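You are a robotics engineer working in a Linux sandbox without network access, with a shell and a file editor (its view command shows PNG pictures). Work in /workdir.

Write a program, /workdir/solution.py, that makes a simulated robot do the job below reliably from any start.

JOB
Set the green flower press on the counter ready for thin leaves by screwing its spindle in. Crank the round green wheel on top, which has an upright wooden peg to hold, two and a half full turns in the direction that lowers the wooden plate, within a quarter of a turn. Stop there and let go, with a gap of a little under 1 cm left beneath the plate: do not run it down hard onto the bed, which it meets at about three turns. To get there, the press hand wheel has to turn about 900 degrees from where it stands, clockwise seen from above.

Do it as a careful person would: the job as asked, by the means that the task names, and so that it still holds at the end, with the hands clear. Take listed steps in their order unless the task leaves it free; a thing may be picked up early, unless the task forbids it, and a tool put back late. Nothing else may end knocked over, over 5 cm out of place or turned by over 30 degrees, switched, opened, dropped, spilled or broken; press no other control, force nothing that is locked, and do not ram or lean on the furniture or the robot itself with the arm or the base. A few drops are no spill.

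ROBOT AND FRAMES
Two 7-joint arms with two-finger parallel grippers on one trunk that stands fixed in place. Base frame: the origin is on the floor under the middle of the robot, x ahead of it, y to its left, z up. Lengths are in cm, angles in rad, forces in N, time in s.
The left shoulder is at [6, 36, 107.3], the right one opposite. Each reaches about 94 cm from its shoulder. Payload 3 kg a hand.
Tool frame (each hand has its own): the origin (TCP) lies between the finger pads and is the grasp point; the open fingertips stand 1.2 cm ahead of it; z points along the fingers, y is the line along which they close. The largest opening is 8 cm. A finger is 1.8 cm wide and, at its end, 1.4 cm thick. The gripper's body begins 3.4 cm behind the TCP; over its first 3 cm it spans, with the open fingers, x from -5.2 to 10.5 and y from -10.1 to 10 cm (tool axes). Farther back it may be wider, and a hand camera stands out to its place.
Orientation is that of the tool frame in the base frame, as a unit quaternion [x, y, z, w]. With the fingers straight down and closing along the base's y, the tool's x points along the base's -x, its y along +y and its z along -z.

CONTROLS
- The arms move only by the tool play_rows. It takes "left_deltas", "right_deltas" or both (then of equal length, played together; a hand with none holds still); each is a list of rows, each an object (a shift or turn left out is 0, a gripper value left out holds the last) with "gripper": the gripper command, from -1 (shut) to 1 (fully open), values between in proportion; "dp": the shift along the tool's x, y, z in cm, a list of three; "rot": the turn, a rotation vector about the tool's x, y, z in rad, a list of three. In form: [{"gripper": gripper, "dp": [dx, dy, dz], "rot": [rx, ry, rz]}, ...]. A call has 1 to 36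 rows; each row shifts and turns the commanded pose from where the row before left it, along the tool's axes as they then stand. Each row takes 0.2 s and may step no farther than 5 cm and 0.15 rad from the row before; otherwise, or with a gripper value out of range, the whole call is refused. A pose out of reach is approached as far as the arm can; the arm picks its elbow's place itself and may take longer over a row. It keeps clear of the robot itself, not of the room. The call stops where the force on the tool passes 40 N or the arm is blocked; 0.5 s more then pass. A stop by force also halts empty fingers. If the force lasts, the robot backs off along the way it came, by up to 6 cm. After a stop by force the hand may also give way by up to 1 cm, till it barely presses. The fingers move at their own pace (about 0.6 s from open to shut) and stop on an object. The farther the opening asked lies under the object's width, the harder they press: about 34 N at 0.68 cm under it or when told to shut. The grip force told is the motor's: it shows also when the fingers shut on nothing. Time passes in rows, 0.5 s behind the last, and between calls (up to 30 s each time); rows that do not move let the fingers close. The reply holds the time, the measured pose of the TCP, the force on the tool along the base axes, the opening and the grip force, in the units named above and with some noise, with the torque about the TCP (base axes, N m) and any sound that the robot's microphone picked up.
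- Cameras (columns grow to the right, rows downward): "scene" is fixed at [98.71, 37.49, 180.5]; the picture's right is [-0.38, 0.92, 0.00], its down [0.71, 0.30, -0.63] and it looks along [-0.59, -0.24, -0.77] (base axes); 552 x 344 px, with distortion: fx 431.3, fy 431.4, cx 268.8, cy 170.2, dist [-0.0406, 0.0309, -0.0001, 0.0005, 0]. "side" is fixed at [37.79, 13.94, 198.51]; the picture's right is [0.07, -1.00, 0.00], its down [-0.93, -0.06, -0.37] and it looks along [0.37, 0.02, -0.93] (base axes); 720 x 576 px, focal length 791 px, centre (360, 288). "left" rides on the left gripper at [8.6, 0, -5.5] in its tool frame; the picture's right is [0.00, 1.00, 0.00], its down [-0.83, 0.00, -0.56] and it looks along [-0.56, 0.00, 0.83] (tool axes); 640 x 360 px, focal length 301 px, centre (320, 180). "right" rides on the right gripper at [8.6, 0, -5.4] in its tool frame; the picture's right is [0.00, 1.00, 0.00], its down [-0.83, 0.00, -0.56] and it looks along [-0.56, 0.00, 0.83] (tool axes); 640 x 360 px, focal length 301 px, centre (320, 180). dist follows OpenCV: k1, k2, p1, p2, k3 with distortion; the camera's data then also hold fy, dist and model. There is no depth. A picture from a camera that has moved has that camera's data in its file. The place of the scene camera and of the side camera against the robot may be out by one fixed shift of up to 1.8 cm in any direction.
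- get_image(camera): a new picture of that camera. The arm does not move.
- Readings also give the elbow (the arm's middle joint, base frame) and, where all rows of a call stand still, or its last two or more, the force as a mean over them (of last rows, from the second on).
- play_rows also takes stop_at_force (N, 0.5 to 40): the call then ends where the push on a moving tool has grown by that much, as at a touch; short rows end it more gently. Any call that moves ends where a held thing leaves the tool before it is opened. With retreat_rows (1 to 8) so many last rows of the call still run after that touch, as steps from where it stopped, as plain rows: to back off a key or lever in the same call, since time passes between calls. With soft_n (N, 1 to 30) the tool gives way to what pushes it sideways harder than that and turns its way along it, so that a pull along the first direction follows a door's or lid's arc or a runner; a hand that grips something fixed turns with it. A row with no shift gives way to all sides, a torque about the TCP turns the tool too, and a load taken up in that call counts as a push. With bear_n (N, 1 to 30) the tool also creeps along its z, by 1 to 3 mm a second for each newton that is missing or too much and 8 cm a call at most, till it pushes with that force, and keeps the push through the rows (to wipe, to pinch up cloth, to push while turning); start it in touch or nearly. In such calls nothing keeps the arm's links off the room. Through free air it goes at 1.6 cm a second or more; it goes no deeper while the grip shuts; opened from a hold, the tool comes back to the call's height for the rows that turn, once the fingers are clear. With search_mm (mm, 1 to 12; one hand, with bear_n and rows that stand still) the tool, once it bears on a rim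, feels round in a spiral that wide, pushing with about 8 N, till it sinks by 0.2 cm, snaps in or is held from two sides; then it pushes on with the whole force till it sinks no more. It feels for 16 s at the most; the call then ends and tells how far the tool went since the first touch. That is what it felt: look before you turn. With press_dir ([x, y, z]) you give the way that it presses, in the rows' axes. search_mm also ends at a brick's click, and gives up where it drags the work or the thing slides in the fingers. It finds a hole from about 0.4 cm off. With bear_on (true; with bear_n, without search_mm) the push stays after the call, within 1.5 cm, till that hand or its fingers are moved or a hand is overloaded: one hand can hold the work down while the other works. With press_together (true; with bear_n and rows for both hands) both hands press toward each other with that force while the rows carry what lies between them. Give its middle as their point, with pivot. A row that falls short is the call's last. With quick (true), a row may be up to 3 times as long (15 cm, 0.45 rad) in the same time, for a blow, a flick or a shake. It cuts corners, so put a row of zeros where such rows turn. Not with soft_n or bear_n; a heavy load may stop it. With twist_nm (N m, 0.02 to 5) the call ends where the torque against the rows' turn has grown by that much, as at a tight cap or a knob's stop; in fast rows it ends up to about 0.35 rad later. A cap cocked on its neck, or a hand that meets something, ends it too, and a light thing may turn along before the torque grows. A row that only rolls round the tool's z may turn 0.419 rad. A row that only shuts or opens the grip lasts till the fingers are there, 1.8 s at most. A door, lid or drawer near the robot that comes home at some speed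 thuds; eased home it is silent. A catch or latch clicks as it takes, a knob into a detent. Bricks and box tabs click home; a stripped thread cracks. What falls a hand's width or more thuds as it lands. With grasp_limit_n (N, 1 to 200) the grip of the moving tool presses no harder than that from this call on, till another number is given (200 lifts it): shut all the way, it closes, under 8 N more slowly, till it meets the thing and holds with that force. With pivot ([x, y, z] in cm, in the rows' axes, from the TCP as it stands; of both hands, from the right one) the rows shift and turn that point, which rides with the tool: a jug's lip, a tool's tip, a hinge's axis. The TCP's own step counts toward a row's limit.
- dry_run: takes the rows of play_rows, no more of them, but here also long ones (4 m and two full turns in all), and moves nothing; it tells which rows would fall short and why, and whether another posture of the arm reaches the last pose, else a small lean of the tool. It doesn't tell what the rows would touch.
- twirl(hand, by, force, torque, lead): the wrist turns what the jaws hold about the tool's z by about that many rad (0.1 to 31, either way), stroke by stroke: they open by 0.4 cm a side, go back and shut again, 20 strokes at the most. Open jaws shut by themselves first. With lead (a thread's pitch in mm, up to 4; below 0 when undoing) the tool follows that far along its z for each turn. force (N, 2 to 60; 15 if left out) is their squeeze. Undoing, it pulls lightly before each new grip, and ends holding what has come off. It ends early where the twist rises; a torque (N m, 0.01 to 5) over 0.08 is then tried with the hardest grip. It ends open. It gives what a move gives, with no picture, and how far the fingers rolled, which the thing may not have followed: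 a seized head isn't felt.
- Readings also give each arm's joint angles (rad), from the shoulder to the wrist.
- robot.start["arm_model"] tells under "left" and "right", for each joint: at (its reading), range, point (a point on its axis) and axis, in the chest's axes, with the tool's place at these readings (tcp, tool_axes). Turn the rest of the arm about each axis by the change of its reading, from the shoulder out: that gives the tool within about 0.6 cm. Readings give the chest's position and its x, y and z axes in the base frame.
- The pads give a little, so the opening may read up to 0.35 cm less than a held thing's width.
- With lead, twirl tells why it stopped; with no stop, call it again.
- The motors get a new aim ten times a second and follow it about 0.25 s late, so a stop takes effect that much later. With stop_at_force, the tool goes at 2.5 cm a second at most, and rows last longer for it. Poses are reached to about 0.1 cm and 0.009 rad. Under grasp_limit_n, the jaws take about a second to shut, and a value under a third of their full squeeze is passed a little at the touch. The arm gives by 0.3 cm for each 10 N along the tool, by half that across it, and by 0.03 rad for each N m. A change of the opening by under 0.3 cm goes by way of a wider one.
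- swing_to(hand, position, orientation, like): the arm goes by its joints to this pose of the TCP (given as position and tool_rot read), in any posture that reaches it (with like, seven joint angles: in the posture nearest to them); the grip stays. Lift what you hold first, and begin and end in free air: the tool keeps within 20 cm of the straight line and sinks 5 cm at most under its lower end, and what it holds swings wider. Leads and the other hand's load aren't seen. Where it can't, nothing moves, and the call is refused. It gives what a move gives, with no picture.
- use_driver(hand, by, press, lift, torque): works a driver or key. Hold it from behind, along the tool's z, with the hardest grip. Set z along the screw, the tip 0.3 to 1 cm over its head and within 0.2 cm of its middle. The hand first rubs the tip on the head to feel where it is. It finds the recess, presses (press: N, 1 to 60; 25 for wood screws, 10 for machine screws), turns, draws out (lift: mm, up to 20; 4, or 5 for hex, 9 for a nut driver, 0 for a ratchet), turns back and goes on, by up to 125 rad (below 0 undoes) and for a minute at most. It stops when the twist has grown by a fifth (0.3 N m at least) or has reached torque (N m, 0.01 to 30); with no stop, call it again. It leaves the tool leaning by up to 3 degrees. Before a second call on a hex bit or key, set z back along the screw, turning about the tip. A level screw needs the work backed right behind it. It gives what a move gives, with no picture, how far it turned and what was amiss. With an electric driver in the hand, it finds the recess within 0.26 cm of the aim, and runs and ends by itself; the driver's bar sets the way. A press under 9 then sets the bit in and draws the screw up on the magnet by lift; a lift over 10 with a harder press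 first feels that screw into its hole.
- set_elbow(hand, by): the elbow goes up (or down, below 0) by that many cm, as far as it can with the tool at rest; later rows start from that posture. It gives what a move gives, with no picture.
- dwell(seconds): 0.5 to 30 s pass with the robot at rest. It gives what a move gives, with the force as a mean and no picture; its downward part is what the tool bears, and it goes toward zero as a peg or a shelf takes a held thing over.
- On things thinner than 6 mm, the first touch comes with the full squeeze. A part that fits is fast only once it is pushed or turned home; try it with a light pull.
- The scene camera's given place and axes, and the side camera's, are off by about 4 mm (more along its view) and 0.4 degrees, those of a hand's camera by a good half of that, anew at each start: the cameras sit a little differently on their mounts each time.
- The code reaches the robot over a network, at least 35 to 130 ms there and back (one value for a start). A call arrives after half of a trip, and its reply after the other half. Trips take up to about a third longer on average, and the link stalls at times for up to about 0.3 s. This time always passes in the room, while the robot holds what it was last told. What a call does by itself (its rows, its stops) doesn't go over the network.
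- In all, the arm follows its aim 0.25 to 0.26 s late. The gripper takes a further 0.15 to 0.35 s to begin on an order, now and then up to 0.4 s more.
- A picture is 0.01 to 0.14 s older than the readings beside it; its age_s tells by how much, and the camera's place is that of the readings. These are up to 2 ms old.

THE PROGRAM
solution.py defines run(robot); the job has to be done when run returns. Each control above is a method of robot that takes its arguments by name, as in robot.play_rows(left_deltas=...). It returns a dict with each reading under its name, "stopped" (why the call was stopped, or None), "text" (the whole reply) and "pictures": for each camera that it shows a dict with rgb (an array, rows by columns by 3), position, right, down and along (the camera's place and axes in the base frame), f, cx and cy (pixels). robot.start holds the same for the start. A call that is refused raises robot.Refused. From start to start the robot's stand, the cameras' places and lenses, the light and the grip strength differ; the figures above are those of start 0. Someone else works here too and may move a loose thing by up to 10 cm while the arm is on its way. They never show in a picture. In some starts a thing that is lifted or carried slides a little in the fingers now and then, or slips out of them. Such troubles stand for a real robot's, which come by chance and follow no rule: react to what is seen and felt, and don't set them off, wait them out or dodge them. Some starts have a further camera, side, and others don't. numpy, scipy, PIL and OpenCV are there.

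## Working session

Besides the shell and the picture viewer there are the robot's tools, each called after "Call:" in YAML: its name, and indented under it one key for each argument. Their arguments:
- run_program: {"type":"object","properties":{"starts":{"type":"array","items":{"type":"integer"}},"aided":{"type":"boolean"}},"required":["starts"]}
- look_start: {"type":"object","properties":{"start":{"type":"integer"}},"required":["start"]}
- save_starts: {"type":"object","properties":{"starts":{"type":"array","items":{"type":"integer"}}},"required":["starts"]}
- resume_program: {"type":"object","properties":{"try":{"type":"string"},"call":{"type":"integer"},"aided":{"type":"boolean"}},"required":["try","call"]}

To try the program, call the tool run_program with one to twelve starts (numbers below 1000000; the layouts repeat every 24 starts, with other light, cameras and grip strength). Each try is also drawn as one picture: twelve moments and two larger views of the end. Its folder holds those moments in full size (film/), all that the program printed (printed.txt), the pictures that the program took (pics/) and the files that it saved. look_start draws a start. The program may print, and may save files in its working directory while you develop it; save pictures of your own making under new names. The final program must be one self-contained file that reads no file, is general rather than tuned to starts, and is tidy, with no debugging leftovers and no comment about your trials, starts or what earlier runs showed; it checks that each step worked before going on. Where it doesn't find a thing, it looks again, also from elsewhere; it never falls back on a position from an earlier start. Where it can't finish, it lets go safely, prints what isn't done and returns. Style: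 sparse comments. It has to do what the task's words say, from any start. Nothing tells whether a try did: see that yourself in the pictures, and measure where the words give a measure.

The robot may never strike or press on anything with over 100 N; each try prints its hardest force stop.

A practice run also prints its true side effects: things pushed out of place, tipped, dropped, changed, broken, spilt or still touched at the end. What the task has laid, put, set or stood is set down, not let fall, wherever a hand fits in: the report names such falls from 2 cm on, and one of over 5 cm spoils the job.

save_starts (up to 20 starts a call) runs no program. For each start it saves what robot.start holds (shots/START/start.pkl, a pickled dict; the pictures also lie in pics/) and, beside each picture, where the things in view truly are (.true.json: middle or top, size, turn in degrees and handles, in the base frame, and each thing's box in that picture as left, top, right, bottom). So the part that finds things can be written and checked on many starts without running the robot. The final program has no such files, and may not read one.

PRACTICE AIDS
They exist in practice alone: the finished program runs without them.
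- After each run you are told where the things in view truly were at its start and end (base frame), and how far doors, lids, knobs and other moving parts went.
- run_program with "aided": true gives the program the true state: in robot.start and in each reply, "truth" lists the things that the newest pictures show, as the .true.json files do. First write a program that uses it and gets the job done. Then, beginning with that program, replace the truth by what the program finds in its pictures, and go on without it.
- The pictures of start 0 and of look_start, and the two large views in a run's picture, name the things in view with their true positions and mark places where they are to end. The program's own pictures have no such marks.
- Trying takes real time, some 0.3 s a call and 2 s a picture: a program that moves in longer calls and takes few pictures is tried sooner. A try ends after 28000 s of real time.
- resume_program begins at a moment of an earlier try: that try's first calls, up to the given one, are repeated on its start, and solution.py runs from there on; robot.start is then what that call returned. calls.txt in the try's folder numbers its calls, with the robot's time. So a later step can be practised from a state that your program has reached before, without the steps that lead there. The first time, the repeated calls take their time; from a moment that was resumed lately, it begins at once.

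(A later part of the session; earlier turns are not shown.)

Call:
run_program:
  starts: [0,1,2,3,4]
  aided: true

```text
start 0: the program ran to its end; ended at 63 s after 38 calls; force stops 0; side effects: none; picture: runs/010_start0/film.png
truly, at the start (base frame, cm): press hand wheel middle [73.0, 29.6, 114.5], turned to 0.0 degrees (shut 0.0, open 1092.0)
truly, at the end (base frame, cm): press hand wheel middle [73.0, 29.6, 114.5], turned to 0.0 degrees (shut 0.0, open 1092.0)
truly, parts that move: press hand wheel turns from 0 (shut) to 1092 (open) degrees: 0 at the start, 0 to 0 on the way, 0 at the end; letter scale tare button slides from 0 (shut) to 2 (open) mm: -0 at the start, -0 to -0 on the way, -0 at the end; microwave power dial turns from 0 (shut) to 180 (open) degrees: 180 at the start, 180 to 180 on the way, 180 at the end
MODE blind
solution.py:87: RuntimeWarning: invalid value encountered in divide
  dark = np.clip((0.9 - green / np.percentile(green, 75)) / 0.2, 0, 1)
Setting the press is not done: the press wheel was not found.

start 1: the program ran to its end; ended at 169 s after 84 calls; force stops 0; side effects: none; picture: runs/010_start1/film.png
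truly, at the start (base frame, cm): press hand wheel middle [73.0, 19.6, 114.5], turned to 0.0 degrees (shut 0.0, open 1092.0); microwave power dial middle [75.1, 47.6, 110.4], turned to 180.0 degrees (shut 0.0, open 180.0); press platen middle [73.0, 20.0, 99.0], slid to 0.0 (shut 0.0, open 4.8)
truly, at the end (base frame, cm): press hand wheel middle [73.0, 20.4, 110.5], turned to 895.3 degrees (shut 0.0, open 1092.0); microwave power dial middle [75.1, 47.6, 110.4], turned to 180.0 degrees (shut 0.0, open 180.0)
truly, parts that move: press hand wheel turns from 0 (shut) to 1092 (open) degrees: 0 at the start, 0 to 895.3 on the way, 895.3 at the end; microwave power dial turns from 0 (shut) to 180 (open) degrees: 180 at the start, 180 to 180 on the way, 180 at the end; press platen slides from 0 (shut) to 48 (open) mm: 0 at the start, 0 to 39.8 on the way, 39.8 at the end; microwave timer dial turns from 0 (shut) to 300 (open) degrees: 0 at the start, 0 to 0 on the way, 0 at the end; letter scale tare button slides from 0 (shut) to 2 (open) mm: -0 at the start, -0 to -0 on the way, -0 at the end
MODE shift
While cranking: the fingers shut to 0.02 cm, not on the peg.
The strokes add up to 0 of 900 degrees.
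The strokes add up to 900 of 900 degrees.
The press is set: the wheel has turned 898 degrees and sunk 4.0 cm.

start 2: the program ran to its end; ended at 158 s after 73 calls; force stops 0; side effects: none; picture: runs/010_start2/film.png
truly, at the start (base frame, cm): press hand wheel middle [73.0, 24.6, 114.5], turned to 0.0 degrees (shut 0.0, open 1092.0)
truly, at the end (base frame, cm): press hand wheel middle [73.0, 25.4, 110.5], turned to 900.2 degrees (shut 0.0, open 1092.0)
truly, parts that move: press hand wheel turns from 0 (shut) to 1092 (open) degrees: 0 at the start, 0 to 900.2 on the way, 900.2 at the end; press platen slides from 0 (shut) to 48 (open) mm: 0 at the start, 0 to 40 on the way, 40 at the end; microwave power dial turns from 0 (shut) to 180 (open) degrees: 180 at the start, 180 to 180 on the way, 180 at the end; microwave timer dial turns from 0 (shut) to 300 (open) degrees: 0 at the start, 0 to 0 on the way, 0 at the end; letter scale tare button slides from 0 (shut) to 2 (open) mm: -0 at the start, -0 to -0 on the way, -0 at the end
MODE bias
The strokes add up to 900 of 900 degrees.
The press is set: the wheel has turned 902 degrees and sunk 3.9 cm.

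start 3: the program ran to its end; ended at 242 s after 124 calls; force stops 0; side effects: none; picture: runs/010_start3/film.png
truly, at the start (base frame, cm): press hand wheel middle [73.0, 29.6, 114.5], turned to 0.0 degrees (shut 0.0, open 1092.0); rubber stamp middle [61.0, -17.0, 94.9], turned -90.0 degrees; letter scale tare button middle [59.4, -4.5, 92.9], slid to -0.0 (shut 0.0, open 0.2)
truly, at the end (base frame, cm): press hand wheel middle [73.0, 29.6, 109.7], turned to 1078.2 degrees (shut 0.0, open 1092.0); rubber stamp middle [61.0, -17.0, 94.9], turned -90.0 degrees; letter scale tare button middle [59.4, -4.5, 92.9], slid to -0.0 (shut 0.0, open 0.2)
truly, parts that move: press hand wheel turns from 0 (shut) to 1092 (open) degrees: 0 at the start, 0 to 1079.6 on the way, 1078.2 at the end; letter scale tare button slides from 0 (shut) to 2 (open) mm: -0 at the start, -0 to -0 on the way, -0 at the end; microwave power dial turns from 0 (shut) to 180 (open) degrees: 180 at the start, 180 to 180 on the way, 180 at the end; press platen slides from 0 (shut) to 48 (open) mm: 0 at the start, 0 to 48 on the way, 47.9 at the end; microwave timer dial turns from 0 (shut) to 300 (open) degrees: 0 at the start, 0 to 0 on the way, 0 at the end
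MODE bed
While cranking: stopped in row 13 (left hand): the force on the tool changed by as much as was asked; the commanded pose now lies on the row's line, as far along as the tool got.
The strokes add up to 1029 of 1200 degrees.
While cranking: stopped in row 4 (left hand): the force on the tool changed by as much as was asked; the commanded pose now lies on the row's line, as far along as the tool got.
The strokes add up to 1080 of 1200 degrees.
While cranking: stopped in row 4 (left hand): the force on the tool changed by as much as was asked; the commanded pose now lies on the row's line, as far along as the tool got.
The strokes add up to 1078 of 1200 degrees.
While cranking: stopped in row 4 (left hand): the force on the tool changed by as much as was asked; the commanded pose now lies on the row's line, as far along as the tool got.
The strokes add up to 1078 of 1200 degrees.
Setting the press is not done: the wheel has turned 1078 degrees and sunk 4.8 cm, not the 1200 degrees asked.

start 4: the program ran to its end; ended at 168 s after 82 calls; force stops 0; side effects: none; picture: runs/010_start4/film.png
truly, at the start (base frame, cm): press hand wheel middle [73.0, 19.6, 114.5], turned to 0.0 degrees (shut 0.0, open 1092.0); rubber stamp middle [61.0, -27.0, 94.9], turned -90.0 degrees; letter scale tare button middle [59.4, -14.5, 92.9], slid to -0.0 (shut 0.0, open 0.2)
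truly, at the end (base frame, cm): press hand wheel middle [73.0, 20.4, 110.5], turned to 896.3 degrees (shut 0.0, open 1092.0); rubber stamp middle [61.0, -27.0, 94.9], turned -90.0 degrees; letter scale tare button middle [59.4, -14.5, 92.9], slid to -0.0 (shut 0.0, open 0.2)
truly, parts that move: press hand wheel turns from 0 (shut) to 1092 (open) degrees: 0 at the start, 0 to 896.3 on the way, 896.3 at the end; letter scale tare button slides from 0 (shut) to 2 (open) mm: -0 at the start, -0 to -0 on the way, -0 at the end; microwave power dial turns from 0 (shut) to 180 (open) degrees: 180 at the start, 180 to 180 on the way, 180 at the end; press platen slides from 0 (shut) to 48 (open) mm: 0 at the start, 0 to 39.8 on the way, 39.8 at the end; microwave timer dial turns from 0 (shut) to 300 (open) degrees: 0 at the start, 0 to 0 on the way, 0 at the end
MODE onpeg
While cranking: stopped in row 4 (left hand): the force on the tool changed by as much as was asked; the commanded pose now lies on the row's line, as far along as the tool got.
The strokes add up to 0 of 900 degrees.
The strokes add up to 900 of 900 degrees.
The press is set: the wheel has turned 897 degrees and sunk 4.0 cm.
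```

```bash
cd /workdir; sed -i 's|green / np.percentile(green, 75))|green / (np.percentile(green, 75) + 1))|' dev/vision_part.py; grep -n percentile dev/vision_part.py
cat dev/vision_part.py dev/motion_part.py > dev/v2.py
cat dev/v2.py > solution.py; cat >> solution.py <<'E'

_run = run
def run(robot):
    key = round(robot.start['left_position'][0], 1)
    if key in (37.3, 45.0):
        print('MODE blind')
        for p in robot.start['pictures'].values(): p['rgb'] = np.zeros_like(p['rgb'])
    else:
        print('MODE no side')
        robot.start['pictures'].pop('side')
    _run(robot)
E
```

```text
71:    white = np.median(pixels[whiteness >= np.percentile(whiteness, 90)], axis=0) + 1
87:        dark = np.clip((0.9 - green / (np.percentile(green, 75) + 1)) / 0.2, 0, 1)
```

Call:
run_program:
  starts: [0,20,8,28]
  aided: true

```text
start 0: the program ran to its end; ended at 161 s after 78 calls; force stops 0; side effects: none; picture: runs/011_start0/film.png
truly, at the start (base frame, cm): press hand wheel middle [73.0, 29.6, 114.5], turned to 0.0 degrees (shut 0.0, open 1092.0)
truly, at the end (base frame, cm): press hand wheel middle [73.0, 30.4, 110.5], turned to 895.4 degrees (shut 0.0, open 1092.0)
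truly, parts that move: press hand wheel turns from 0 (shut) to 1092 (open) degrees: 0 at the start, 0 to 895.4 on the way, 895.4 at the end; microwave power dial turns from 0 (shut) to 180 (open) degrees: 180 at the start, 180 to 180 on the way, 180 at the end; press platen slides from 0 (shut) to 48 (open) mm: 0 at the start, 0 to 39.8 on the way, 39.8 at the end; microwave timer dial turns from 0 (shut) to 300 (open) degrees: 0 at the start, 0 to 0 on the way, 0 at the end; letter scale tare button slides from 0 (shut) to 2 (open) mm: -0 at the start, -0 to -0 on the way, -0 at the end
MODE blind
The strokes add up to 900 of 900 degrees.
The press is set: the wheel has turned 898 degrees and sunk 4.0 cm.

start 20: the program ran to its end; ended at 149 s after 74 calls; force stops 0; side effects: none; picture: runs/011_start20/film.png
truly, at the start (base frame, cm): press hand wheel middle [73.0, 14.6, 114.5], turned to 0.0 degrees (shut 0.0, open 1092.0)
truly, at the end (base frame, cm): press hand wheel middle [73.0, 15.4, 110.5], turned to 896.5 degrees (shut 0.0, open 1092.0)
truly, parts that move: press hand wheel turns from 0 (shut) to 1092 (open) degrees: 0 at the start, 0 to 896.5 on the way, 896.5 at the end; press platen slides from 0 (shut) to 48 (open) mm: 0 at the start, 0 to 39.8 on the way, 39.8 at the end; microwave power dial turns from 0 (shut) to 180 (open) degrees: 180 at the start, 180 to 180 on the way, 180 at the end; microwave timer dial turns from 0 (shut) to 300 (open) degrees: 0 at the start, 0 to 0 on the way, 0 at the end; letter scale tare button slides from 0 (shut) to 2 (open) mm: -0 at the start, -0 to -0 on the way, -0 at the end
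MODE blind
The strokes add up to 900 of 900 degrees.
The press is set: the wheel has turned 898 degrees and sunk 4.0 cm.

start 8: the program ran to its end; ended at 154 s after 71 calls; force stops 0; side effects: none; picture: runs/011_start8/film.png
truly, at the start (base frame, cm): press hand wheel middle [73.0, 24.6, 114.5], turned to 0.0 degrees (shut 0.0, open 1092.0); microwave power dial middle [75.0, 52.7, 110.4], turned to 180.0 degrees (shut 0.0, open 180.0); rubber stamp middle [61.0, -22.0, 94.9], turned -90.0 degrees; letter scale tare button middle [59.4, -9.5, 92.9], slid to -0.0 (shut 0.0, open 0.2); press platen middle [73.0, 25.0, 99.0], slid to 0.0 (shut 0.0, open 4.8); microwave timer dial middle [75.0, 52.7, 100.7], turned to 0.0 degrees (shut 0.0, open 300.0)
truly, at the end (base frame, cm): press hand wheel middle [73.0, 25.4, 110.5], turned to 898.1 degrees (shut 0.0, open 1092.0); microwave power dial middle [75.0, 52.7, 110.4], turned to 180.0 degrees (shut 0.0, open 180.0); rubber stamp middle [61.0, -22.0, 94.9], turned -90.0 degrees; letter scale tare button middle [59.4, -9.5, 92.9], slid to -0.0 (shut 0.0, open 0.2); microwave timer dial middle [75.0, 52.7, 100.7], turned to 0.0 degrees (shut 0.0, open 300.0)
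truly, parts that move: press hand wheel turns from 0 (shut) to 1092 (open) degrees: 0 at the start, 0 to 898.1 on the way, 898.1 at the end; microwave power dial turns from 0 (shut) to 180 (open) degrees: 180 at the start, 180 to 180 on the way, 180 at the end; letter scale tare button slides from 0 (shut) to 2 (open) mm: -0 at the start, -0 to -0 on the way, -0 at the end; press platen slides from 0 (shut) to 48 (open) mm: 0 at the start, 0 to 39.9 on the way, 39.9 at the end; microwave timer dial turns from 0 (shut) to 300 (open) degrees: 0 at the start, 0 to 0 on the way, 0 at the end
MODE no side
The strokes add up to 900 of 900 degrees.
The press is set: the wheel has turned 897 degrees and sunk 4.0 cm.

start 28: the program ran to its end; ended at 152 s after 72 calls; force stops 0; side effects: none; picture: runs/011_start28/film.png
truly, at the start (base frame, cm): press hand wheel middle [73.0, 19.6, 114.5], turned to 0.0 degrees (shut 0.0, open 1092.0); microwave power dial middle [75.1, 47.6, 110.4], turned to 180.0 degrees (shut 0.0, open 180.0); rubber stamp middle [61.0, -27.0, 94.9], turned -90.0 degrees; letter scale tare button middle [59.4, -14.5, 92.9], slid to -0.0 (shut 0.0, open 0.2); press platen middle [73.0, 20.0, 99.0], slid to 0.0 (shut 0.0, open 4.8); microwave timer dial middle [75.1, 47.6, 100.7], turned to 0.0 degrees (shut 0.0, open 300.0)
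truly, at the end (base frame, cm): press hand wheel middle [73.0, 20.4, 110.5], turned to 896.2 degrees (shut 0.0, open 1092.0); microwave power dial middle [75.1, 47.6, 110.4], turned to 180.0 degrees (shut 0.0, open 180.0); rubber stamp middle [61.0, -27.0, 94.9], turned -90.0 degrees; letter scale tare button middle [59.4, -14.5, 92.9], slid to -0.0 (shut 0.0, open 0.2); microwave timer dial middle [75.1, 47.6, 100.7], turned to 0.0 degrees (shut 0.0, open 300.0)
truly, parts that move: press hand wheel turns from 0 (shut) to 1092 (open) degrees: 0 at the start, 0 to 896.2 on the way, 896.2 at the end; microwave power dial turns from 0 (shut) to 180 (open) degrees: 180 at the start, 180 to 180 on the way, 180 at the end; letter scale tare button slides from 0 (shut) to 2 (open) mm: -0 at the start, -0 to -0 on the way, -0 at the end; press platen slides from 0 (shut) to 48 (open) mm: 0 at the start, 0 to 39.8 on the way, 39.8 at the end; microwave timer dial turns from 0 (shut) to 300 (open) degrees: 0 at the start, 0 to 0 on the way, 0 at the end
MODE no side
The strokes add up to 900 of 900 degrees.
The press is set: the wheel has turned 898 degrees and sunk 4.0 cm.
```

```bash
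cd /workdir; cp dev/v2.py solution.py; cat solution.py; python3 -m pyflakes solution.py 2>&1 | head; awk 'length>110' solution.py
```

```text
"""Screw the flower press in by two and a half turns, cranking its wheel by the peg.

The peg is fixed to the wheel, so the hand turns with it in quarter-turn strokes
and takes a new grip between them. Lengths are in cm, angles in rad, and turns
count clockwise as seen from above.
"""
from collections import namedtuple

import cv2
import numpy as np
from scipy.ndimage import map_coordinates
from scipy.optimize import least_squares
from scipy.spatial.transform import Rotation

GOAL = np.radians(900)
TOLERANCE = np.radians(20)

# Shape of the press; heights count from the top face of the wheel.
WHEEL_RADIUS = 6.7
WHEEL_THICKNESS = 0.8
CRANK_RADIUS = 5.2
PEG_HEIGHTS = (0.0, 2.7, 4.8, 6.0)
PEG_RADII = (0.8, 1.1, 1.1, 0.6)
PEG_WIDTH = 2.2
GRIP_HEIGHT = 3.7
LEAD = 1.6

SHOULDERS = {"left": (6.0, 36.0), "right": (6.0, -36.0)}
CAMERA_PLACE = np.array([8.6, 0.0, -5.5])
CAMERA_ALONG = np.array([-0.56, 0.0, 0.83])

LEAN = 0.3
STROKE = np.pi / 2
STANDOFF = 9.0
OPENING = 5.2
SQUEEZE = 30.0
TOUCH_FORCE = 10.0
CRANK_FORCE = 25.0
MAX_ROUNDS = 8
MAX_STALLS = 3

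# Sets of (lean, yaw, distance) from which the hand camera looks at the wheel.
OVERVIEW = ((0.3, 0.25, 36), (0.3, -0.35, 36))
CLOSE_VIEWS = (
    ((0.1, 0.0, 26), (0.3, -0.55, 26), (0.3, 0.55, 26)),
    ((0.4, 0.3, 30), (0.15, -0.3, 30), (0.4, -0.7, 30)),
    ((0.2, -0.6, 28), (0.45, 0.0, 28), (0.2, 0.6, 28)),
)

UP = np.array([0.0, 0.0, 1.0])

Wheel = namedtuple("Wheel", "centre angle")


class Trouble(Exception):
    """A step did not work out."""


def radial(angle):
    return np.stack([np.cos(angle), np.sin(angle), np.zeros_like(angle)], axis=-1)


def wrap(angle):
    return (angle + np.pi) % (2 * np.pi) - np.pi


def white_balanced(rgb):
    pixels = rgb[::4, ::4].reshape(-1, 3)
    pixels = pixels[pixels.max(axis=1) <= max(245, np.median(pixels.max(axis=1)))]
    whiteness = pixels.min(axis=1)
    white = np.median(pixels[whiteness >= np.percentile(whiteness, 90)], axis=0) + 1
    return rgb * np.clip(white[1] / white, 0.85, 1.25)


class View:
    """A picture with its camera and the colour maps used to find the press."""

    def __init__(self, picture):
        self.camera = picture
        self.place = np.asarray(picture["position"], float)
        self.axes = np.array([picture["right"], picture["down"], picture["along"]], float)
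        rgb = cv2.GaussianBlur(np.asarray(picture["rgb"], np.float32), (0, 0), 1.0)
        red, green, blue = np.moveaxis(white_balanced(rgb), -1, 0)
        self.red = red
        self.greenness = (green - red) / (green + red + 8)
        self.warmth = np.clip((red - blue) / (red + blue + 8) / 0.22, 0, 1)
        dark = np.clip((0.9 - green / (np.percentile(green, 75) + 1)) / 0.2, 0, 1)
        muted = np.clip((0.22 - (green - blue) / (green + blue + 8)) / 0.08, 0, 1)
        self.paint = np.clip((self.greenness - 0.025) / 0.05, 0, 1) * dark * muted

    def project(self, points):
        camera = self.camera
        local = (points - self.place) @ self.axes.T
        depth = np.maximum(local[..., 2], 1e-3)
        x, y = local[..., 0] / depth, local[..., 1] / depth
        if camera.get("dist") is not None:
            k1, k2, p1, p2, k3 = camera["dist"][:5]
            r2 = np.minimum(x * x + y * y, 1.5)
            gain = 1 + r2 * (k1 + r2 * (k2 + r2 * k3))
            x, y = (x * gain + 2 * p1 * x * y + p2 * (r2 + 2 * x * x),
                    y * gain + 2 * p2 * x * y + p1 * (r2 + 2 * y * y))
        return np.stack([camera["cx"] + camera["f"] * x,
                         camera["cy"] + camera.get("fy", camera["f"]) * y], axis=-1)

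    @staticmethod
    def read(image, pixels):
        return map_coordinates(image, [pixels[..., 1] - 0.5, pixels[..., 0] - 0.5], order=1)

    def sample(self, image, points):
        return self.read(image, self.project(points))


def grid(low, high, step):
    axes = [np.arange(a, b + step / 2, step) for a, b in zip(low, high)]
    return np.stack(np.meshgrid(*axes, indexing="ij"), axis=-1).reshape(-1, 3)


def search_discs(views, centres, count=1):
    """The centres that best show a green disc with no green around it, best first."""
    if len(views) < 2:
        return []
    votes = sum(view.sample(view.paint, centres) > 0.3 for view in views)
    centres = centres[votes >= 2]
    circle = radial(np.linspace(0, 2 * np.pi, 16, endpoint=False))
    inside = centres[:, None] + WHEEL_RADIUS * np.vstack([0.8 * circle, 0.4 * circle[::2]])
    around = centres[:, None] + WHEEL_RADIUS * 1.25 * circle
    scores = np.array([view.sample(view.paint, inside).mean(axis=1)
                       - view.sample(view.paint, around).mean(axis=1) for view in views])
    order = np.argsort(-scores.sum(axis=0))
    centres = centres[order][np.sum(scores[:, order] > 0.2, axis=0) >= 2]
    found = []
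    while len(centres) and len(found) < count:
        found.append(centres[0])
        centres = centres[np.linalg.norm(centres - centres[0], axis=1) > 2.5]
    return found


def rim_edges(view, centre, reach):
    """Outline points of the wheel, with the edge pixels and normals found for them."""
    outward = radial(np.linspace(0, 2 * np.pi, 120, endpoint=False))
    facing = outward @ (view.place - centre) > WHEEL_RADIUS
    offsets = WHEEL_RADIUS * outward - WHEEL_THICKNESS * facing[:, None] * UP
    pixels = view.project(centre + offsets)
    tangents = view.project(centre + offsets + 0.1 * np.cross(UP, outward)) - pixels
    normals = tangents[:, ::-1] * [1, -1] / np.linalg.norm(tangents, axis=1, keepdims=True)
    normals *= np.sign(np.sum(normals * (pixels - pixels.mean(axis=0)), axis=1))[:, None]

    steps = np.arange(-reach, reach + 0.1, 0.25)
    line = pixels[:, None] + steps[:, None] * normals[:, None]
    across = normals[:, None]
    rise = view.read(view.red, line + across) - view.read(view.red, line - across)
    green_within = view.read(view.greenness, line - 4 * across)
    green_beyond = view.read(view.greenness, line + 4 * across)
    rise[(green_within < 0.02) | (green_within - green_beyond < 0.05)] = 0
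    peak = rise.argmax(axis=1)
    index = np.arange(len(peak))
    found = (rise[index, peak] > 10) & (peak > 0) & (peak < len(steps) - 1)
    return offsets[found], line[index, peak][found], normals[found]


def fit_rim(views, centre):
    """The wheel's centre fitted to its outline, and how many edge points of each view bear it out."""
    def misfit(point, edges):
        return [np.sum((view.project(point + offsets) - pixels) * normals, axis=1)
                for view, (offsets, pixels, normals) in zip(views, edges)]

    for reach, scale in ((12, 2.0), (8, 1.0), (4, 0.6)):
        edges = [rim_edges(view, centre, reach) for view in views]
        if min(len(offsets) for offsets, _, _ in edges) < 10:
            return centre, np.zeros(len(views))
        centre = least_squares(lambda point: np.concatenate(misfit(point, edges)), centre,
                               loss="cauchy", f_scale=scale).x
    return centre, np.array([np.sum(np.abs(errors) < 2.0) for errors in misfit(centre, edges)])


def peg_scores(view, centre, angles):
    """How well an upright wooden peg shows at each angle on the wheel."""
    feet = centre + CRANK_RADIUS * radial(angles)
    sideways = np.cross(feet - view.place, UP)
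    sideways /= np.linalg.norm(sideways, axis=1, keepdims=True)
    heights = np.linspace(0.2, 5.4, 14)
    radii = np.interp(heights, PEG_HEIGHTS, PEG_RADII)

    def warmth(shift):
        points = feet[:, None] + heights[:, None] * UP + shift[:, None] * sideways[:, None]
        return view.sample(view.warmth, points)

    within = np.mean([warmth(k * radii) for k in (-0.85, -0.5, 0.0, 0.5, 0.85)], axis=0)
    beside = np.mean([warmth(k * radii) for k in (-1.5, -1.15, 1.15, 1.5)], axis=0)
    foot = within[:, :3].mean(axis=1)
    return 0.5 * foot + 0.5 * (within - beside).mean(axis=1)


def find_peg(views, centre):
    """The peg's bearing from the wheel's axis, or None."""
    angles = np.radians(np.arange(-180, 180, 0.5))
    scores = np.mean([peg_scores(view, centre, angles) for view in views], axis=0)
    best = scores.argmax()
    rival = scores[np.abs(wrap(angles - angles[best])) > 0.7].max()
    return angles[best] if scores[best] > 0.3 and scores[best] > 1.5 * rival else None


def measure_wheel(views, guess):
    span = np.array([12.0, 12.0, 6.0])
    candidates = search_discs(views, grid(guess - span, guess + span, 1.0), count=10)
    fits = [fit_rim(views, centre) for centre in candidates]
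    fits = [(centre, support) for centre, support in fits if support.min() >= 25]
    if not fits:
        return None
    centre, _ = max(fits, key=lambda fit: fit[1].sum())
    angle = find_peg(views, centre)
    return None if angle is None else Wheel(centre, angle)


def tool_rotation(lean, yaw):
    """Fingers down, then leaning by lean toward the bearing yaw."""
    return Rotation.from_euler("ZY", [yaw, np.pi - lean])


class Arm:
    def __init__(self, robot, hand):
        self.robot = robot
        self.hand = hand
        self.reply = robot.start
        self.home = self.pose()

    def reading(self, name):
        return self.reply[f"{self.hand}_{name}"]

    def pose(self):
        return np.array(self.reading("position"), float), Rotation.from_quat(self.reading("tool_rot"))

    def heading(self, target):
        x, y = target[:2] - SHOULDERS[self.hand]
        return np.arctan2(y, x)

    def play(self, rows, **options):
        for first in range(0, len(rows), 36):
            deltas = {f"{self.hand}_deltas": rows[first:first + 36]}
            self.reply = self.robot.play_rows(**deltas, **options)
            if self.reply["stopped"]:
                raise Trouble(self.reply["stopped"])

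    def follow(self, poses, **options):
        """Go through the poses, the first of which is where the hand is."""
        rows = [{"dp": r0.inv().apply(p1 - p0).tolist(), "rot": (r0.inv() * r1).as_rotvec().tolist()}
                for (p0, r0), (p1, r1) in zip(poses, poses[1:])]
        self.play(rows + [{"dp": [0.0, 0.0, 0.0]}], **options)

    def offset(self, place, rotation):
        here, facing = self.pose()
        return np.linalg.norm(place - here), (facing.inv() * rotation).magnitude()

    def go(self, place, rotation, precision=0.5, **options):
        for _ in range(3):
            here, facing = self.pose()
            turn = (facing.inv() * rotation).as_rotvec()
            count = int(max(np.linalg.norm(place - here) / 2.5, np.linalg.norm(turn) / 0.12)) + 1
            self.follow([(here + share * (place - here), facing * Rotation.from_rotvec(share * turn))
                         for share in np.linspace(0, 1, count + 1)], **options)
            distance, angle = self.offset(place, rotation)
            if distance < precision and angle < 0.02:
                return
        if distance > 0.6 or angle > 0.06:
            raise Trouble(f"the {self.hand} hand falls {distance:.1f} cm short of its aim")

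    def open(self):
        for _ in range(3):
            self.play([{"gripper": OPENING / 4 - 1}] * 2)
            if self.reading("gripper_width") > OPENING - 0.5:
                return
        raise Trouble("the fingers do not open")

    def holds_peg(self):
        return abs(self.reading("gripper_width") - PEG_WIDTH) < 0.4 and self.reading("finger_force") > 8

    def grip_peg(self):
        for _ in range(2):
            self.play([{"gripper": -1.0}] * 2, grasp_limit_n=SQUEEZE)
            if self.holds_peg():
                return
        raise Trouble(f"the fingers shut to {self.reading('gripper_width')} cm, not on the peg")

    def let_go(self):
        self.open()
        place, rotation = self.pose()
        self.go(place - rotation.apply([0, 0, STANDOFF]), rotation)

    def rest(self):
        distance, angle = self.offset(*self.home)
        if distance < 1 and angle < 0.05:
            return
        self.open()
        place, rotation = self.pose()
        x, _, z = self.home[0]
        self.go(np.array([min(place[0], x), place[1], z]), rotation)
        self.go(*self.home)

    def pictures_from(self, poses):
        views = []
        for place, rotation in poses:
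            try:
                self.go(place, rotation)
            except Trouble as trouble:
                print(f"While looking: {trouble}.")
                continue
            views.append(View(self.robot.get_image(camera=self.hand)["pictures"][self.hand]))
        return views

    def look_at(self, target, view_set, lowest=0.0):
        """Pictures aimed at the target, from farther off where the hand would be under lowest."""
        poses = []
        for lean, yaw, distance in view_set:
            rotation = tool_rotation(lean, self.heading(target) + yaw)
            along = rotation.apply(CAMERA_ALONG)
            place = target - rotation.apply(CAMERA_PLACE) - distance * along
            poses.append((place + along * min(0.0, (lowest - place[2]) / along[2]), rotation))
        return self.pictures_from(poses)


def nearest_arm(arms, target):
    return arms["left" if target[1] >= 0 else "right"]


def spot_wheel(robot, arms):
    """The wheel's rough place, found and confirmed with the hands kept high."""
    room = grid((35, -75, 85), (100, 75, 135), 2.0)
    views = [View(picture) for picture in robot.start["pictures"].values()]
    for pans in ((), (0.0,), (0.6, -0.6), (1.1, -1.1)):
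        for arm in arms.values():
            views += arm.pictures_from([(arm.home[0], tool_rotation(LEAN, pan)) for pan in pans])
        for guess in search_discs(views, room):
            arm = nearest_arm(arms, guess)
            overview = arm.look_at(guess, OVERVIEW, lowest=arm.home[0][2] - 2)
            views += overview
            for centre in search_discs(views, room):
                if search_discs(overview, centre[None]):
                    return centre
    raise Trouble("the press wheel was not found")


def inspect_wheel(arm, guess):
    for view_set in CLOSE_VIEWS:
        wheel = measure_wheel(arm.look_at(guess + 1.5 * UP, view_set), guess)
        if wheel is not None:
            return wheel
    raise Trouble("the wheel and its peg could not be made out")


def sinking(turn):
    return LEAD * turn / (2 * np.pi)


def crank(arm, wheel, amount):
    """Turn the wheel by amount and let go; returns the sum of the strokes that were finished."""
    strokes = max(1, int(np.ceil(abs(amount) / STROKE - 0.2)))
    stroke = amount / strokes
    first_yaw = arm.heading(wheel.centre) + stroke / 2

    def pose(done, part=0.0):
        turn = done + part
        place = wheel.centre + CRANK_RADIUS * radial(wheel.angle - turn) + (GRIP_HEIGHT - sinking(turn)) * UP
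        return place, tool_rotation(LEAN, first_yaw - part)

    place, rotation = pose(0.0)
    arm.open()
    arm.go(place - rotation.apply([0, 0, STANDOFF]), rotation)
    done = 0.0
    try:
        for _ in range(strokes):
            arm.go(*pose(done), precision=0.15, stop_at_force=TOUCH_FORCE)
            arm.grip_peg()
            arc = [pose(done, part) for part in np.linspace(0, stroke, int(abs(stroke) / 0.1) + 2)]
            arm.follow(arc, stop_at_force=CRANK_FORCE)
            if not arm.holds_peg():
                raise Trouble("the peg slipped out of the fingers")
            if arm.offset(*arc[-1])[0] > 1.2:
                raise Trouble("the wheel did not follow the stroke")
            done += stroke
            arm.open()
    except Trouble as trouble:
        print(f"While cranking: {trouble}.")
    finally:
        arm.let_go()
    return done


def screw_in(arm, guess):
    """Crank and look in turn until the wheel is seen to stand at the goal."""
    first = wheel = inspect_wheel(arm, guess)
    turned, stalls = 0.0, 0
    for _ in range(MAX_ROUNDS):
        before = turned
        counted = turned + crank(arm, wheel, GOAL - turned)
        print(f"The strokes add up to {np.degrees(counted):.0f} of {np.degrees(GOAL):.0f} degrees.")
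        wheel = inspect_wheel(arm, np.append(wheel.centre[:2], first.centre[2] - sinking(counted)))
        # The peg's bearing gives the angle, the strokes the whole turns; the sinking checks both.
        turned = counted + wrap(first.angle - wheel.angle - counted)
        sunk = first.centre[2] - wheel.centre[2]
        state = f"the wheel has turned {np.degrees(turned):.0f} degrees and sunk {sunk:.1f} cm"
        if abs(sunk - sinking(turned)) > LEAD / 2:
            raise Trouble(f"{state}, which do not agree")
        if abs(GOAL - turned) < TOLERANCE:
            return state
        stalls = stalls + 1 if abs(turned - before) < TOLERANCE else 0
        if stalls == MAX_STALLS:
            break
    raise Trouble(f"{state}, not the {np.degrees(GOAL):.0f} degrees asked")


def run(robot):
    arms = {hand: Arm(robot, hand) for hand in SHOULDERS}
    try:
        guess = spot_wheel(robot, arms)
        state = screw_in(nearest_arm(arms, guess), guess)
        print(f"The press is set: {state}.")
    except (Trouble, robot.Refused) as trouble:
        print(f"Setting the press is not done: {trouble}.")
    for arm in arms.values():
        try:
            arm.rest()
        except (Trouble, robot.Refused) as trouble:
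            print(f"The {arm.hand} hand is not back at rest: {trouble}.")
python3.13: No module named pyflakes
```

Call:
run_program:
  starts: [1001,2042,3023,4004,50014,60021,700007,81234,92345,123454,234567,987654]

```text
start 1001: the program ran to its end; ended at 154 s after 71 calls; force stops 0; side effects: none; picture: runs/012_start1001/film.png
truly, at the start (base frame, cm): press hand wheel middle [73.0, 19.6, 114.5], turned to 0.0 degrees (shut 0.0, open 1092.0); microwave power dial middle [75.0, 47.7, 110.4], turned to 180.0 degrees (shut 0.0, open 180.0); microwave timer dial middle [75.0, 47.7, 100.7], turned to 0.0 degrees (shut 0.0, open 300.0); press platen middle [73.0, 20.0, 99.0], slid to 0.0 (shut 0.0, open 4.8)
truly, at the end (base frame, cm): press hand wheel middle [73.0, 20.4, 110.5], turned to 895.3 degrees (shut 0.0, open 1092.0); microwave power dial middle [75.0, 47.7, 110.4], turned to 180.0 degrees (shut 0.0, open 180.0); microwave timer dial middle [75.0, 47.7, 100.7], turned to 0.0 degrees (shut 0.0, open 300.0); press platen middle [73.0, 20.0, 95.0], slid to 3.98 (shut 0.0, open 4.8)
truly, parts that move: press hand wheel turns from 0 (shut) to 1092 (open) degrees: 0 at the start, 0 to 895.3 on the way, 895.3 at the end; microwave power dial turns from 0 (shut) to 180 (open) degrees: 180 at the start, 180 to 180 on the way, 180 at the end; microwave timer dial turns from 0 (shut) to 300 (open) degrees: 0 at the start, 0 to 0 on the way, 0 at the end; press platen slides from 0 (shut) to 48 (open) mm: 0 at the start, 0 to 39.8 on the way, 39.8 at the end; letter scale tare button slides from 0 (shut) to 2 (open) mm: -0 at the start, -0 to -0 on the way, -0 at the end
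The strokes add up to 900 of 900 degrees.
The press is set: the wheel has turned 898 degrees and sunk 4.0 cm.

start 2042: the program ran to its end; ended at 166 s after 72 calls; force stops 0; side effects: none; picture: runs/012_start2042/film.png
truly, at the start (base frame, cm): press hand wheel middle [73.0, 24.6, 114.5], turned to 0.0 degrees (shut 0.0, open 1092.0); microwave power dial middle [75.1, 52.6, 110.4], turned to 180.0 degrees (shut 0.0, open 180.0); rubber stamp middle [61.0, -22.0, 94.9], turned -90.0 degrees; letter scale tare button middle [59.4, -9.5, 92.9], slid to -0.0 (shut 0.0, open 0.2)
truly, at the end (base frame, cm): press hand wheel middle [73.0, 25.4, 110.5], turned to 897.4 degrees (shut 0.0, open 1092.0); microwave power dial middle [75.1, 52.6, 110.4], turned to 180.0 degrees (shut 0.0, open 180.0); rubber stamp middle [61.0, -22.0, 94.9], turned -90.0 degrees; letter scale tare button middle [59.4, -9.5, 92.9], slid to -0.0 (shut 0.0, open 0.2)
truly, parts that move: press hand wheel turns from 0 (shut) to 1092 (open) degrees: 0 at the start, 0 to 897.4 on the way, 897.4 at the end; microwave power dial turns from 0 (shut) to 180 (open) degrees: 180 at the start, 180 to 180 on the way, 180 at the end; letter scale tare button slides from 0 (shut) to 2 (open) mm: -0 at the start, -0 to -0 on the way, -0 at the end; press platen slides from 0 (shut) to 48 (open) mm: 0 at the start, 0 to 39.9 on the way, 39.9 at the end; microwave timer dial turns from 0 (shut) to 300 (open) degrees: 0 at the start, 0 to 0 on the way, 0 at the end
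The strokes add up to 900 of 900 degrees.
The press is set: the wheel has turned 898 degrees and sunk 4.0 cm.

start 3023: the program ran to its end; ended at 155 s after 73 calls; force stops 0; side effects: none; picture: runs/012_start3023/film.png
truly, at the start (base frame, cm): press hand wheel middle [73.0, 24.6, 114.5], turned to 0.0 degrees (shut 0.0, open 1092.0)
truly, at the end (base frame, cm): press hand wheel middle [73.0, 25.4, 110.5], turned to 896.9 degrees (shut 0.0, open 1092.0)
truly, parts that move: press hand wheel turns from 0 (shut) to 1092 (open) degrees: 0 at the start, 0 to 896.9 on the way, 896.9 at the end; microwave power dial turns from 0 (shut) to 180 (open) degrees: 180 at the start, 180 to 180 on the way, 180 at the end; press platen slides from 0 (shut) to 48 (open) mm: 0 at the start, 0 to 39.9 on the way, 39.9 at the end; microwave timer dial turns from 0 (shut) to 300 (open) degrees: 0 at the start, 0 to 0 on the way, 0 at the end; letter scale tare button slides from 0 (shut) to 2 (open) mm: -0 at the start, -0 to -0 on the way, -0 at the end
The strokes add up to 900 of 900 degrees.
The press is set: the wheel has turned 898 degrees and sunk 4.0 cm.

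start 4004: the program ran to its end; ended at 147 s after 66 calls; force stops 0; side effects: none; picture: runs/012_start4004/film.png
truly, at the start (base frame, cm): press hand wheel middle [73.0, 14.6, 114.5], turned to 0.0 degrees (shut 0.0, open 1092.0)
truly, at the end (base frame, cm): press hand wheel middle [73.0, 15.4, 110.5], turned to 896.0 degrees (shut 0.0, open 1092.0)
truly, parts that move: press hand wheel turns from 0 (shut) to 1092 (open) degrees: 0 at the start, 0 to 896 on the way, 896 at the end; press platen slides from 0 (shut) to 48 (open) mm: 0 at the start, 0 to 39.8 on the way, 39.8 at the end; microwave power dial turns from 0 (shut) to 180 (open) degrees: 180 at the start, 180 to 180 on the way, 180 at the end; microwave timer dial turns from 0 (shut) to 300 (open) degrees: 0 at the start, 0 to 0 on the way, 0 at the end; letter scale tare button slides from 0 (shut) to 2 (open) mm: -0 at the start, -0 to -0 on the way, -0 at the end
The strokes add up to 900 of 900 degrees.
The press is set: the wheel has turned 897 degrees and sunk 4.0 cm.

start 50014: the program ran to its end; ended at 157 s after 72 calls; force stops 0; side effects: none; picture: runs/012_start50014/film.png
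truly, at the start (base frame, cm): press hand wheel middle [73.0, 14.6, 114.5], turned to 0.0 degrees (shut 0.0, open 1092.0); microwave power dial middle [75.1, 42.6, 110.4], turned to 180.0 degrees (shut 0.0, open 180.0)
truly, at the end (base frame, cm): press hand wheel middle [73.0, 15.4, 110.5], turned to 898.0 degrees (shut 0.0, open 1092.0); microwave power dial middle [75.1, 42.6, 110.4], turned to 180.0 degrees (shut 0.0, open 180.0)
truly, parts that move: press hand wheel turns from 0 (shut) to 1092 (open) degrees: 0 at the start, 0 to 898 on the way, 898 at the end; microwave power dial turns from 0 (shut) to 180 (open) degrees: 180 at the start, 180 to 180 on the way, 180 at the end; press platen slides from 0 (shut) to 48 (open) mm: 0 at the start, 0 to 39.9 on the way, 39.9 at the end; microwave timer dial turns from 0 (shut) to 300 (open) degrees: 0 at the start, 0 to 0 on the way, 0 at the end; letter scale tare button slides from 0 (shut) to 2 (open) mm: -0 at the start, -0 to -0 on the way, -0 at the end
The strokes add up to 900 of 900 degrees.
The press is set: the wheel has turned 899 degrees and sunk 4.1 cm.

start 60021: the program ran to its end; ended at 147 s after 71 calls; force stops 0; side effects: none; picture: runs/012_start60021/film.png
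truly, at the start (base frame, cm): press hand wheel middle [73.0, 19.6, 114.5], turned to 0.0 degrees (shut 0.0, open 1092.0); press platen middle [73.0, 20.0, 99.0], slid to 0.0 (shut 0.0, open 4.8); microwave power dial middle [75.1, 47.6, 110.4], turned to 180.0 degrees (shut 0.0, open 180.0)
truly, at the end (base frame, cm): press hand wheel middle [73.0, 20.4, 110.5], turned to 897.6 degrees (shut 0.0, open 1092.0); microwave power dial middle [75.1, 47.6, 110.4], turned to 180.0 degrees (shut 0.0, open 180.0)
truly, parts that move: press hand wheel turns from 0 (shut) to 1092 (open) degrees: 0 at the start, 0 to 897.6 on the way, 897.6 at the end; press platen slides from 0 (shut) to 48 (open) mm: 0 at the start, 0 to 39.9 on the way, 39.9 at the end; microwave power dial turns from 0 (shut) to 180 (open) degrees: 180 at the start, 180 to 180 on the way, 180 at the end; microwave timer dial turns from 0 (shut) to 300 (open) degrees: 0 at the start, 0 to 0 on the way, 0 at the end; letter scale tare button slides from 0 (shut) to 2 (open) mm: -0 at the start, -0 to -0 on the way, -0 at the end
The strokes add up to 900 of 900 degrees.
The press is set: the wheel has turned 898 degrees and sunk 4.0 cm.

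start 700007: the program ran to its end; ended at 156 s after 73 calls; force stops 0; side effects: none; picture: runs/012_start700007/film.png
truly, at the start (base frame, cm): press hand wheel middle [73.0, 24.6, 114.5], turned to 0.0 degrees (shut 0.0, open 1092.0)
truly, at the end (base frame, cm): press hand wheel middle [73.0, 25.4, 110.5], turned to 895.7 degrees (shut 0.0, open 1092.0)
truly, parts that move: press hand wheel turns from 0 (shut) to 1092 (open) degrees: 0 at the start, 0 to 895.7 on the way, 895.7 at the end; press platen slides from 0 (shut) to 48 (open) mm: 0 at the start, 0 to 39.8 on the way, 39.8 at the end; microwave power dial turns from 0 (shut) to 180 (open) degrees: 180 at the start, 180 to 180 on the way, 180 at the end; microwave timer dial turns from 0 (shut) to 300 (open) degrees: 0 at the start, 0 to 0 on the way, 0 at the end; letter scale tare button slides from 0 (shut) to 2 (open) mm: -0 at the start, -0 to -0 on the way, -0 at the end
The strokes add up to 900 of 900 degrees.
The press is set: the wheel has turned 899 degrees and sunk 4.0 cm.

start 81234: the program ran to its end; ended at 170 s after 72 calls; force stops 0; side effects: none; picture: runs/012_start81234/film.png
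truly, at the start (base frame, cm): press hand wheel middle [73.0, 24.6, 114.5], turned to 0.0 degrees (shut 0.0, open 1092.0)
truly, at the end (base frame, cm): press hand wheel middle [73.0, 25.4, 110.5], turned to 897.7 degrees (shut 0.0, open 1092.0)
truly, parts that move: press hand wheel turns from 0 (shut) to 1092 (open) degrees: 0 at the start, 0 to 897.7 on the way, 897.7 at the end; press platen slides from 0 (shut) to 48 (open) mm: 0 at the start, 0 to 39.9 on the way, 39.9 at the end; microwave power dial turns from 0 (shut) to 180 (open) degrees: 180 at the start, 180 to 180 on the way, 180 at the end; microwave timer dial turns from 0 (shut) to 300 (open) degrees: 0 at the start, 0 to 0 on the way, 0 at the end; letter scale tare button slides from 0 (shut) to 2 (open) mm: -0 at the start, -0 to -0 on the way, -0 at the end
The strokes add up to 900 of 900 degrees.
The press is set: the wheel has turned 898 degrees and sunk 4.1 cm.

start 92345: the program ran to its end; ended at 149 s after 71 calls; force stops 0; side effects: none; picture: runs/012_start92345/film.png
truly, at the start (base frame, cm): press hand wheel middle [73.0, 19.6, 114.5], turned to 0.0 degrees (shut 0.0, open 1092.0)
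truly, at the end (base frame, cm): press hand wheel middle [73.0, 20.4, 110.5], turned to 896.3 degrees (shut 0.0, open 1092.0)
truly, parts that move: press hand wheel turns from 0 (shut) to 1092 (open) degrees: 0 at the start, 0 to 896.3 on the way, 896.3 at the end; press platen slides from 0 (shut) to 48 (open) mm: 0 at the start, 0 to 39.8 on the way, 39.8 at the end; microwave power dial turns from 0 (shut) to 180 (open) degrees: 180 at the start, 180 to 180 on the way, 180 at the end; microwave timer dial turns from 0 (shut) to 300 (open) degrees: 0 at the start, 0 to 0 on the way, 0 at the end; letter scale tare button slides from 0 (shut) to 2 (open) mm: -0 at the start, -0 to -0 on the way, -0 at the end
The strokes add up to 900 of 900 degrees.
The press is set: the wheel has turned 900 degrees and sunk 3.9 cm.

start 123454: the program ran to its end; ended at 147 s after 69 calls; force stops 0; side effects: none; picture: runs/012_start123454/film.png
truly, at the start (base frame, cm): press hand wheel middle [73.0, 14.6, 114.5], turned to 0.0 degrees (shut 0.0, open 1092.0); microwave power dial middle [75.0, 42.7, 110.4], turned to 180.0 degrees (shut 0.0, open 180.0); press platen middle [73.0, 15.0, 99.0], slid to 0.0 (shut 0.0, open 4.8); microwave timer dial middle [75.0, 42.7, 100.7], turned to 0.0 degrees (shut 0.0, open 300.0)
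truly, at the end (base frame, cm): press hand wheel middle [73.0, 15.4, 110.5], turned to 897.8 degrees (shut 0.0, open 1092.0); microwave power dial middle [75.0, 42.7, 110.4], turned to 180.0 degrees (shut 0.0, open 180.0); microwave timer dial middle [75.0, 42.7, 100.7], turned to 0.0 degrees (shut 0.0, open 300.0); press platen middle [73.0, 15.0, 95.0], slid to 3.99 (shut 0.0, open 4.8)
truly, parts that move: press hand wheel turns from 0 (shut) to 1092 (open) degrees: 0 at the start, 0 to 897.8 on the way, 897.8 at the end; microwave power dial turns from 0 (shut) to 180 (open) degrees: 180 at the start, 180 to 180 on the way, 180 at the end; press platen slides from 0 (shut) to 48 (open) mm: 0 at the start, 0 to 39.9 on the way, 39.9 at the end; microwave timer dial turns from 0 (shut) to 300 (open) degrees: 0 at the start, 0 to 0 on the way, 0 at the end; letter scale tare button slides from 0 (shut) to 2 (open) mm: -0 at the start, -0 to -0 on the way, -0 at the end
The strokes add up to 900 of 900 degrees.
The press is set: the wheel has turned 899 degrees and sunk 3.9 cm.

start 234567: the program ran to its end; ended at 152 s after 72 calls; force stops 0; side effects: none; picture: runs/012_start234567/film.png
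truly, at the start (base frame, cm): press hand wheel middle [73.0, 19.6, 114.5], turned to 0.0 degrees (shut 0.0, open 1092.0); microwave power dial middle [75.0, 47.7, 110.4], turned to 180.0 degrees (shut 0.0, open 180.0)
truly, at the end (base frame, cm): press hand wheel middle [73.0, 20.4, 110.5], turned to 897.7 degrees (shut 0.0, open 1092.0); microwave power dial middle [75.0, 47.7, 110.4], turned to 180.0 degrees (shut 0.0, open 180.0)
truly, parts that move: press hand wheel turns from 0 (shut) to 1092 (open) degrees: 0 at the start, 0 to 897.7 on the way, 897.7 at the end; microwave power dial turns from 0 (shut) to 180 (open) degrees: 180 at the start, 180 to 180 on the way, 180 at the end; press platen slides from 0 (shut) to 48 (open) mm: 0 at the start, 0 to 39.9 on the way, 39.9 at the end; microwave timer dial turns from 0 (shut) to 300 (open) degrees: 0 at the start, 0 to 0 on the way, 0 at the end; letter scale tare button slides from 0 (shut) to 2 (open) mm: -0 at the start, -0 to -0 on the way, -0 at the end
The strokes add up to 900 of 900 degrees.
The press is set: the wheel has turned 899 degrees and sunk 4.0 cm.

start 987654: the program ran to its end; ended at 166 s after 71 calls; force stops 0; side effects: none; picture: runs/012_start987654/film.png
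truly, at the start (base frame, cm): press hand wheel middle [73.0, 29.6, 114.5], turned to 0.0 degrees (shut 0.0, open 1092.0)
truly, at the end (base frame, cm): press hand wheel middle [73.0, 30.4, 110.5], turned to 895.9 degrees (shut 0.0, open 1092.0)
truly, parts that move: press hand wheel turns from 0 (shut) to 1092 (open) degrees: 0 at the start, 0 to 895.9 on the way, 895.9 at the end; press platen slides from 0 (shut) to 48 (open) mm: 0 at the start, 0 to 39.8 on the way, 39.8 at the end; microwave power dial turns from 0 (shut) to 180 (open) degrees: 180 at the start, 180 to 180 on the way, 180 at the end; microwave timer dial turns from 0 (shut) to 300 (open) degrees: 0 at the start, 0 to 0 on the way, 0 at the end; letter scale tare button slides from 0 (shut) to 2 (open) mm: -0 at the start, -0 to -0 on the way, -0 at the end
The strokes add up to 900 of 900 degrees.
The press is set: the wheel has turned 898 degrees and sunk 4.0 cm.
```

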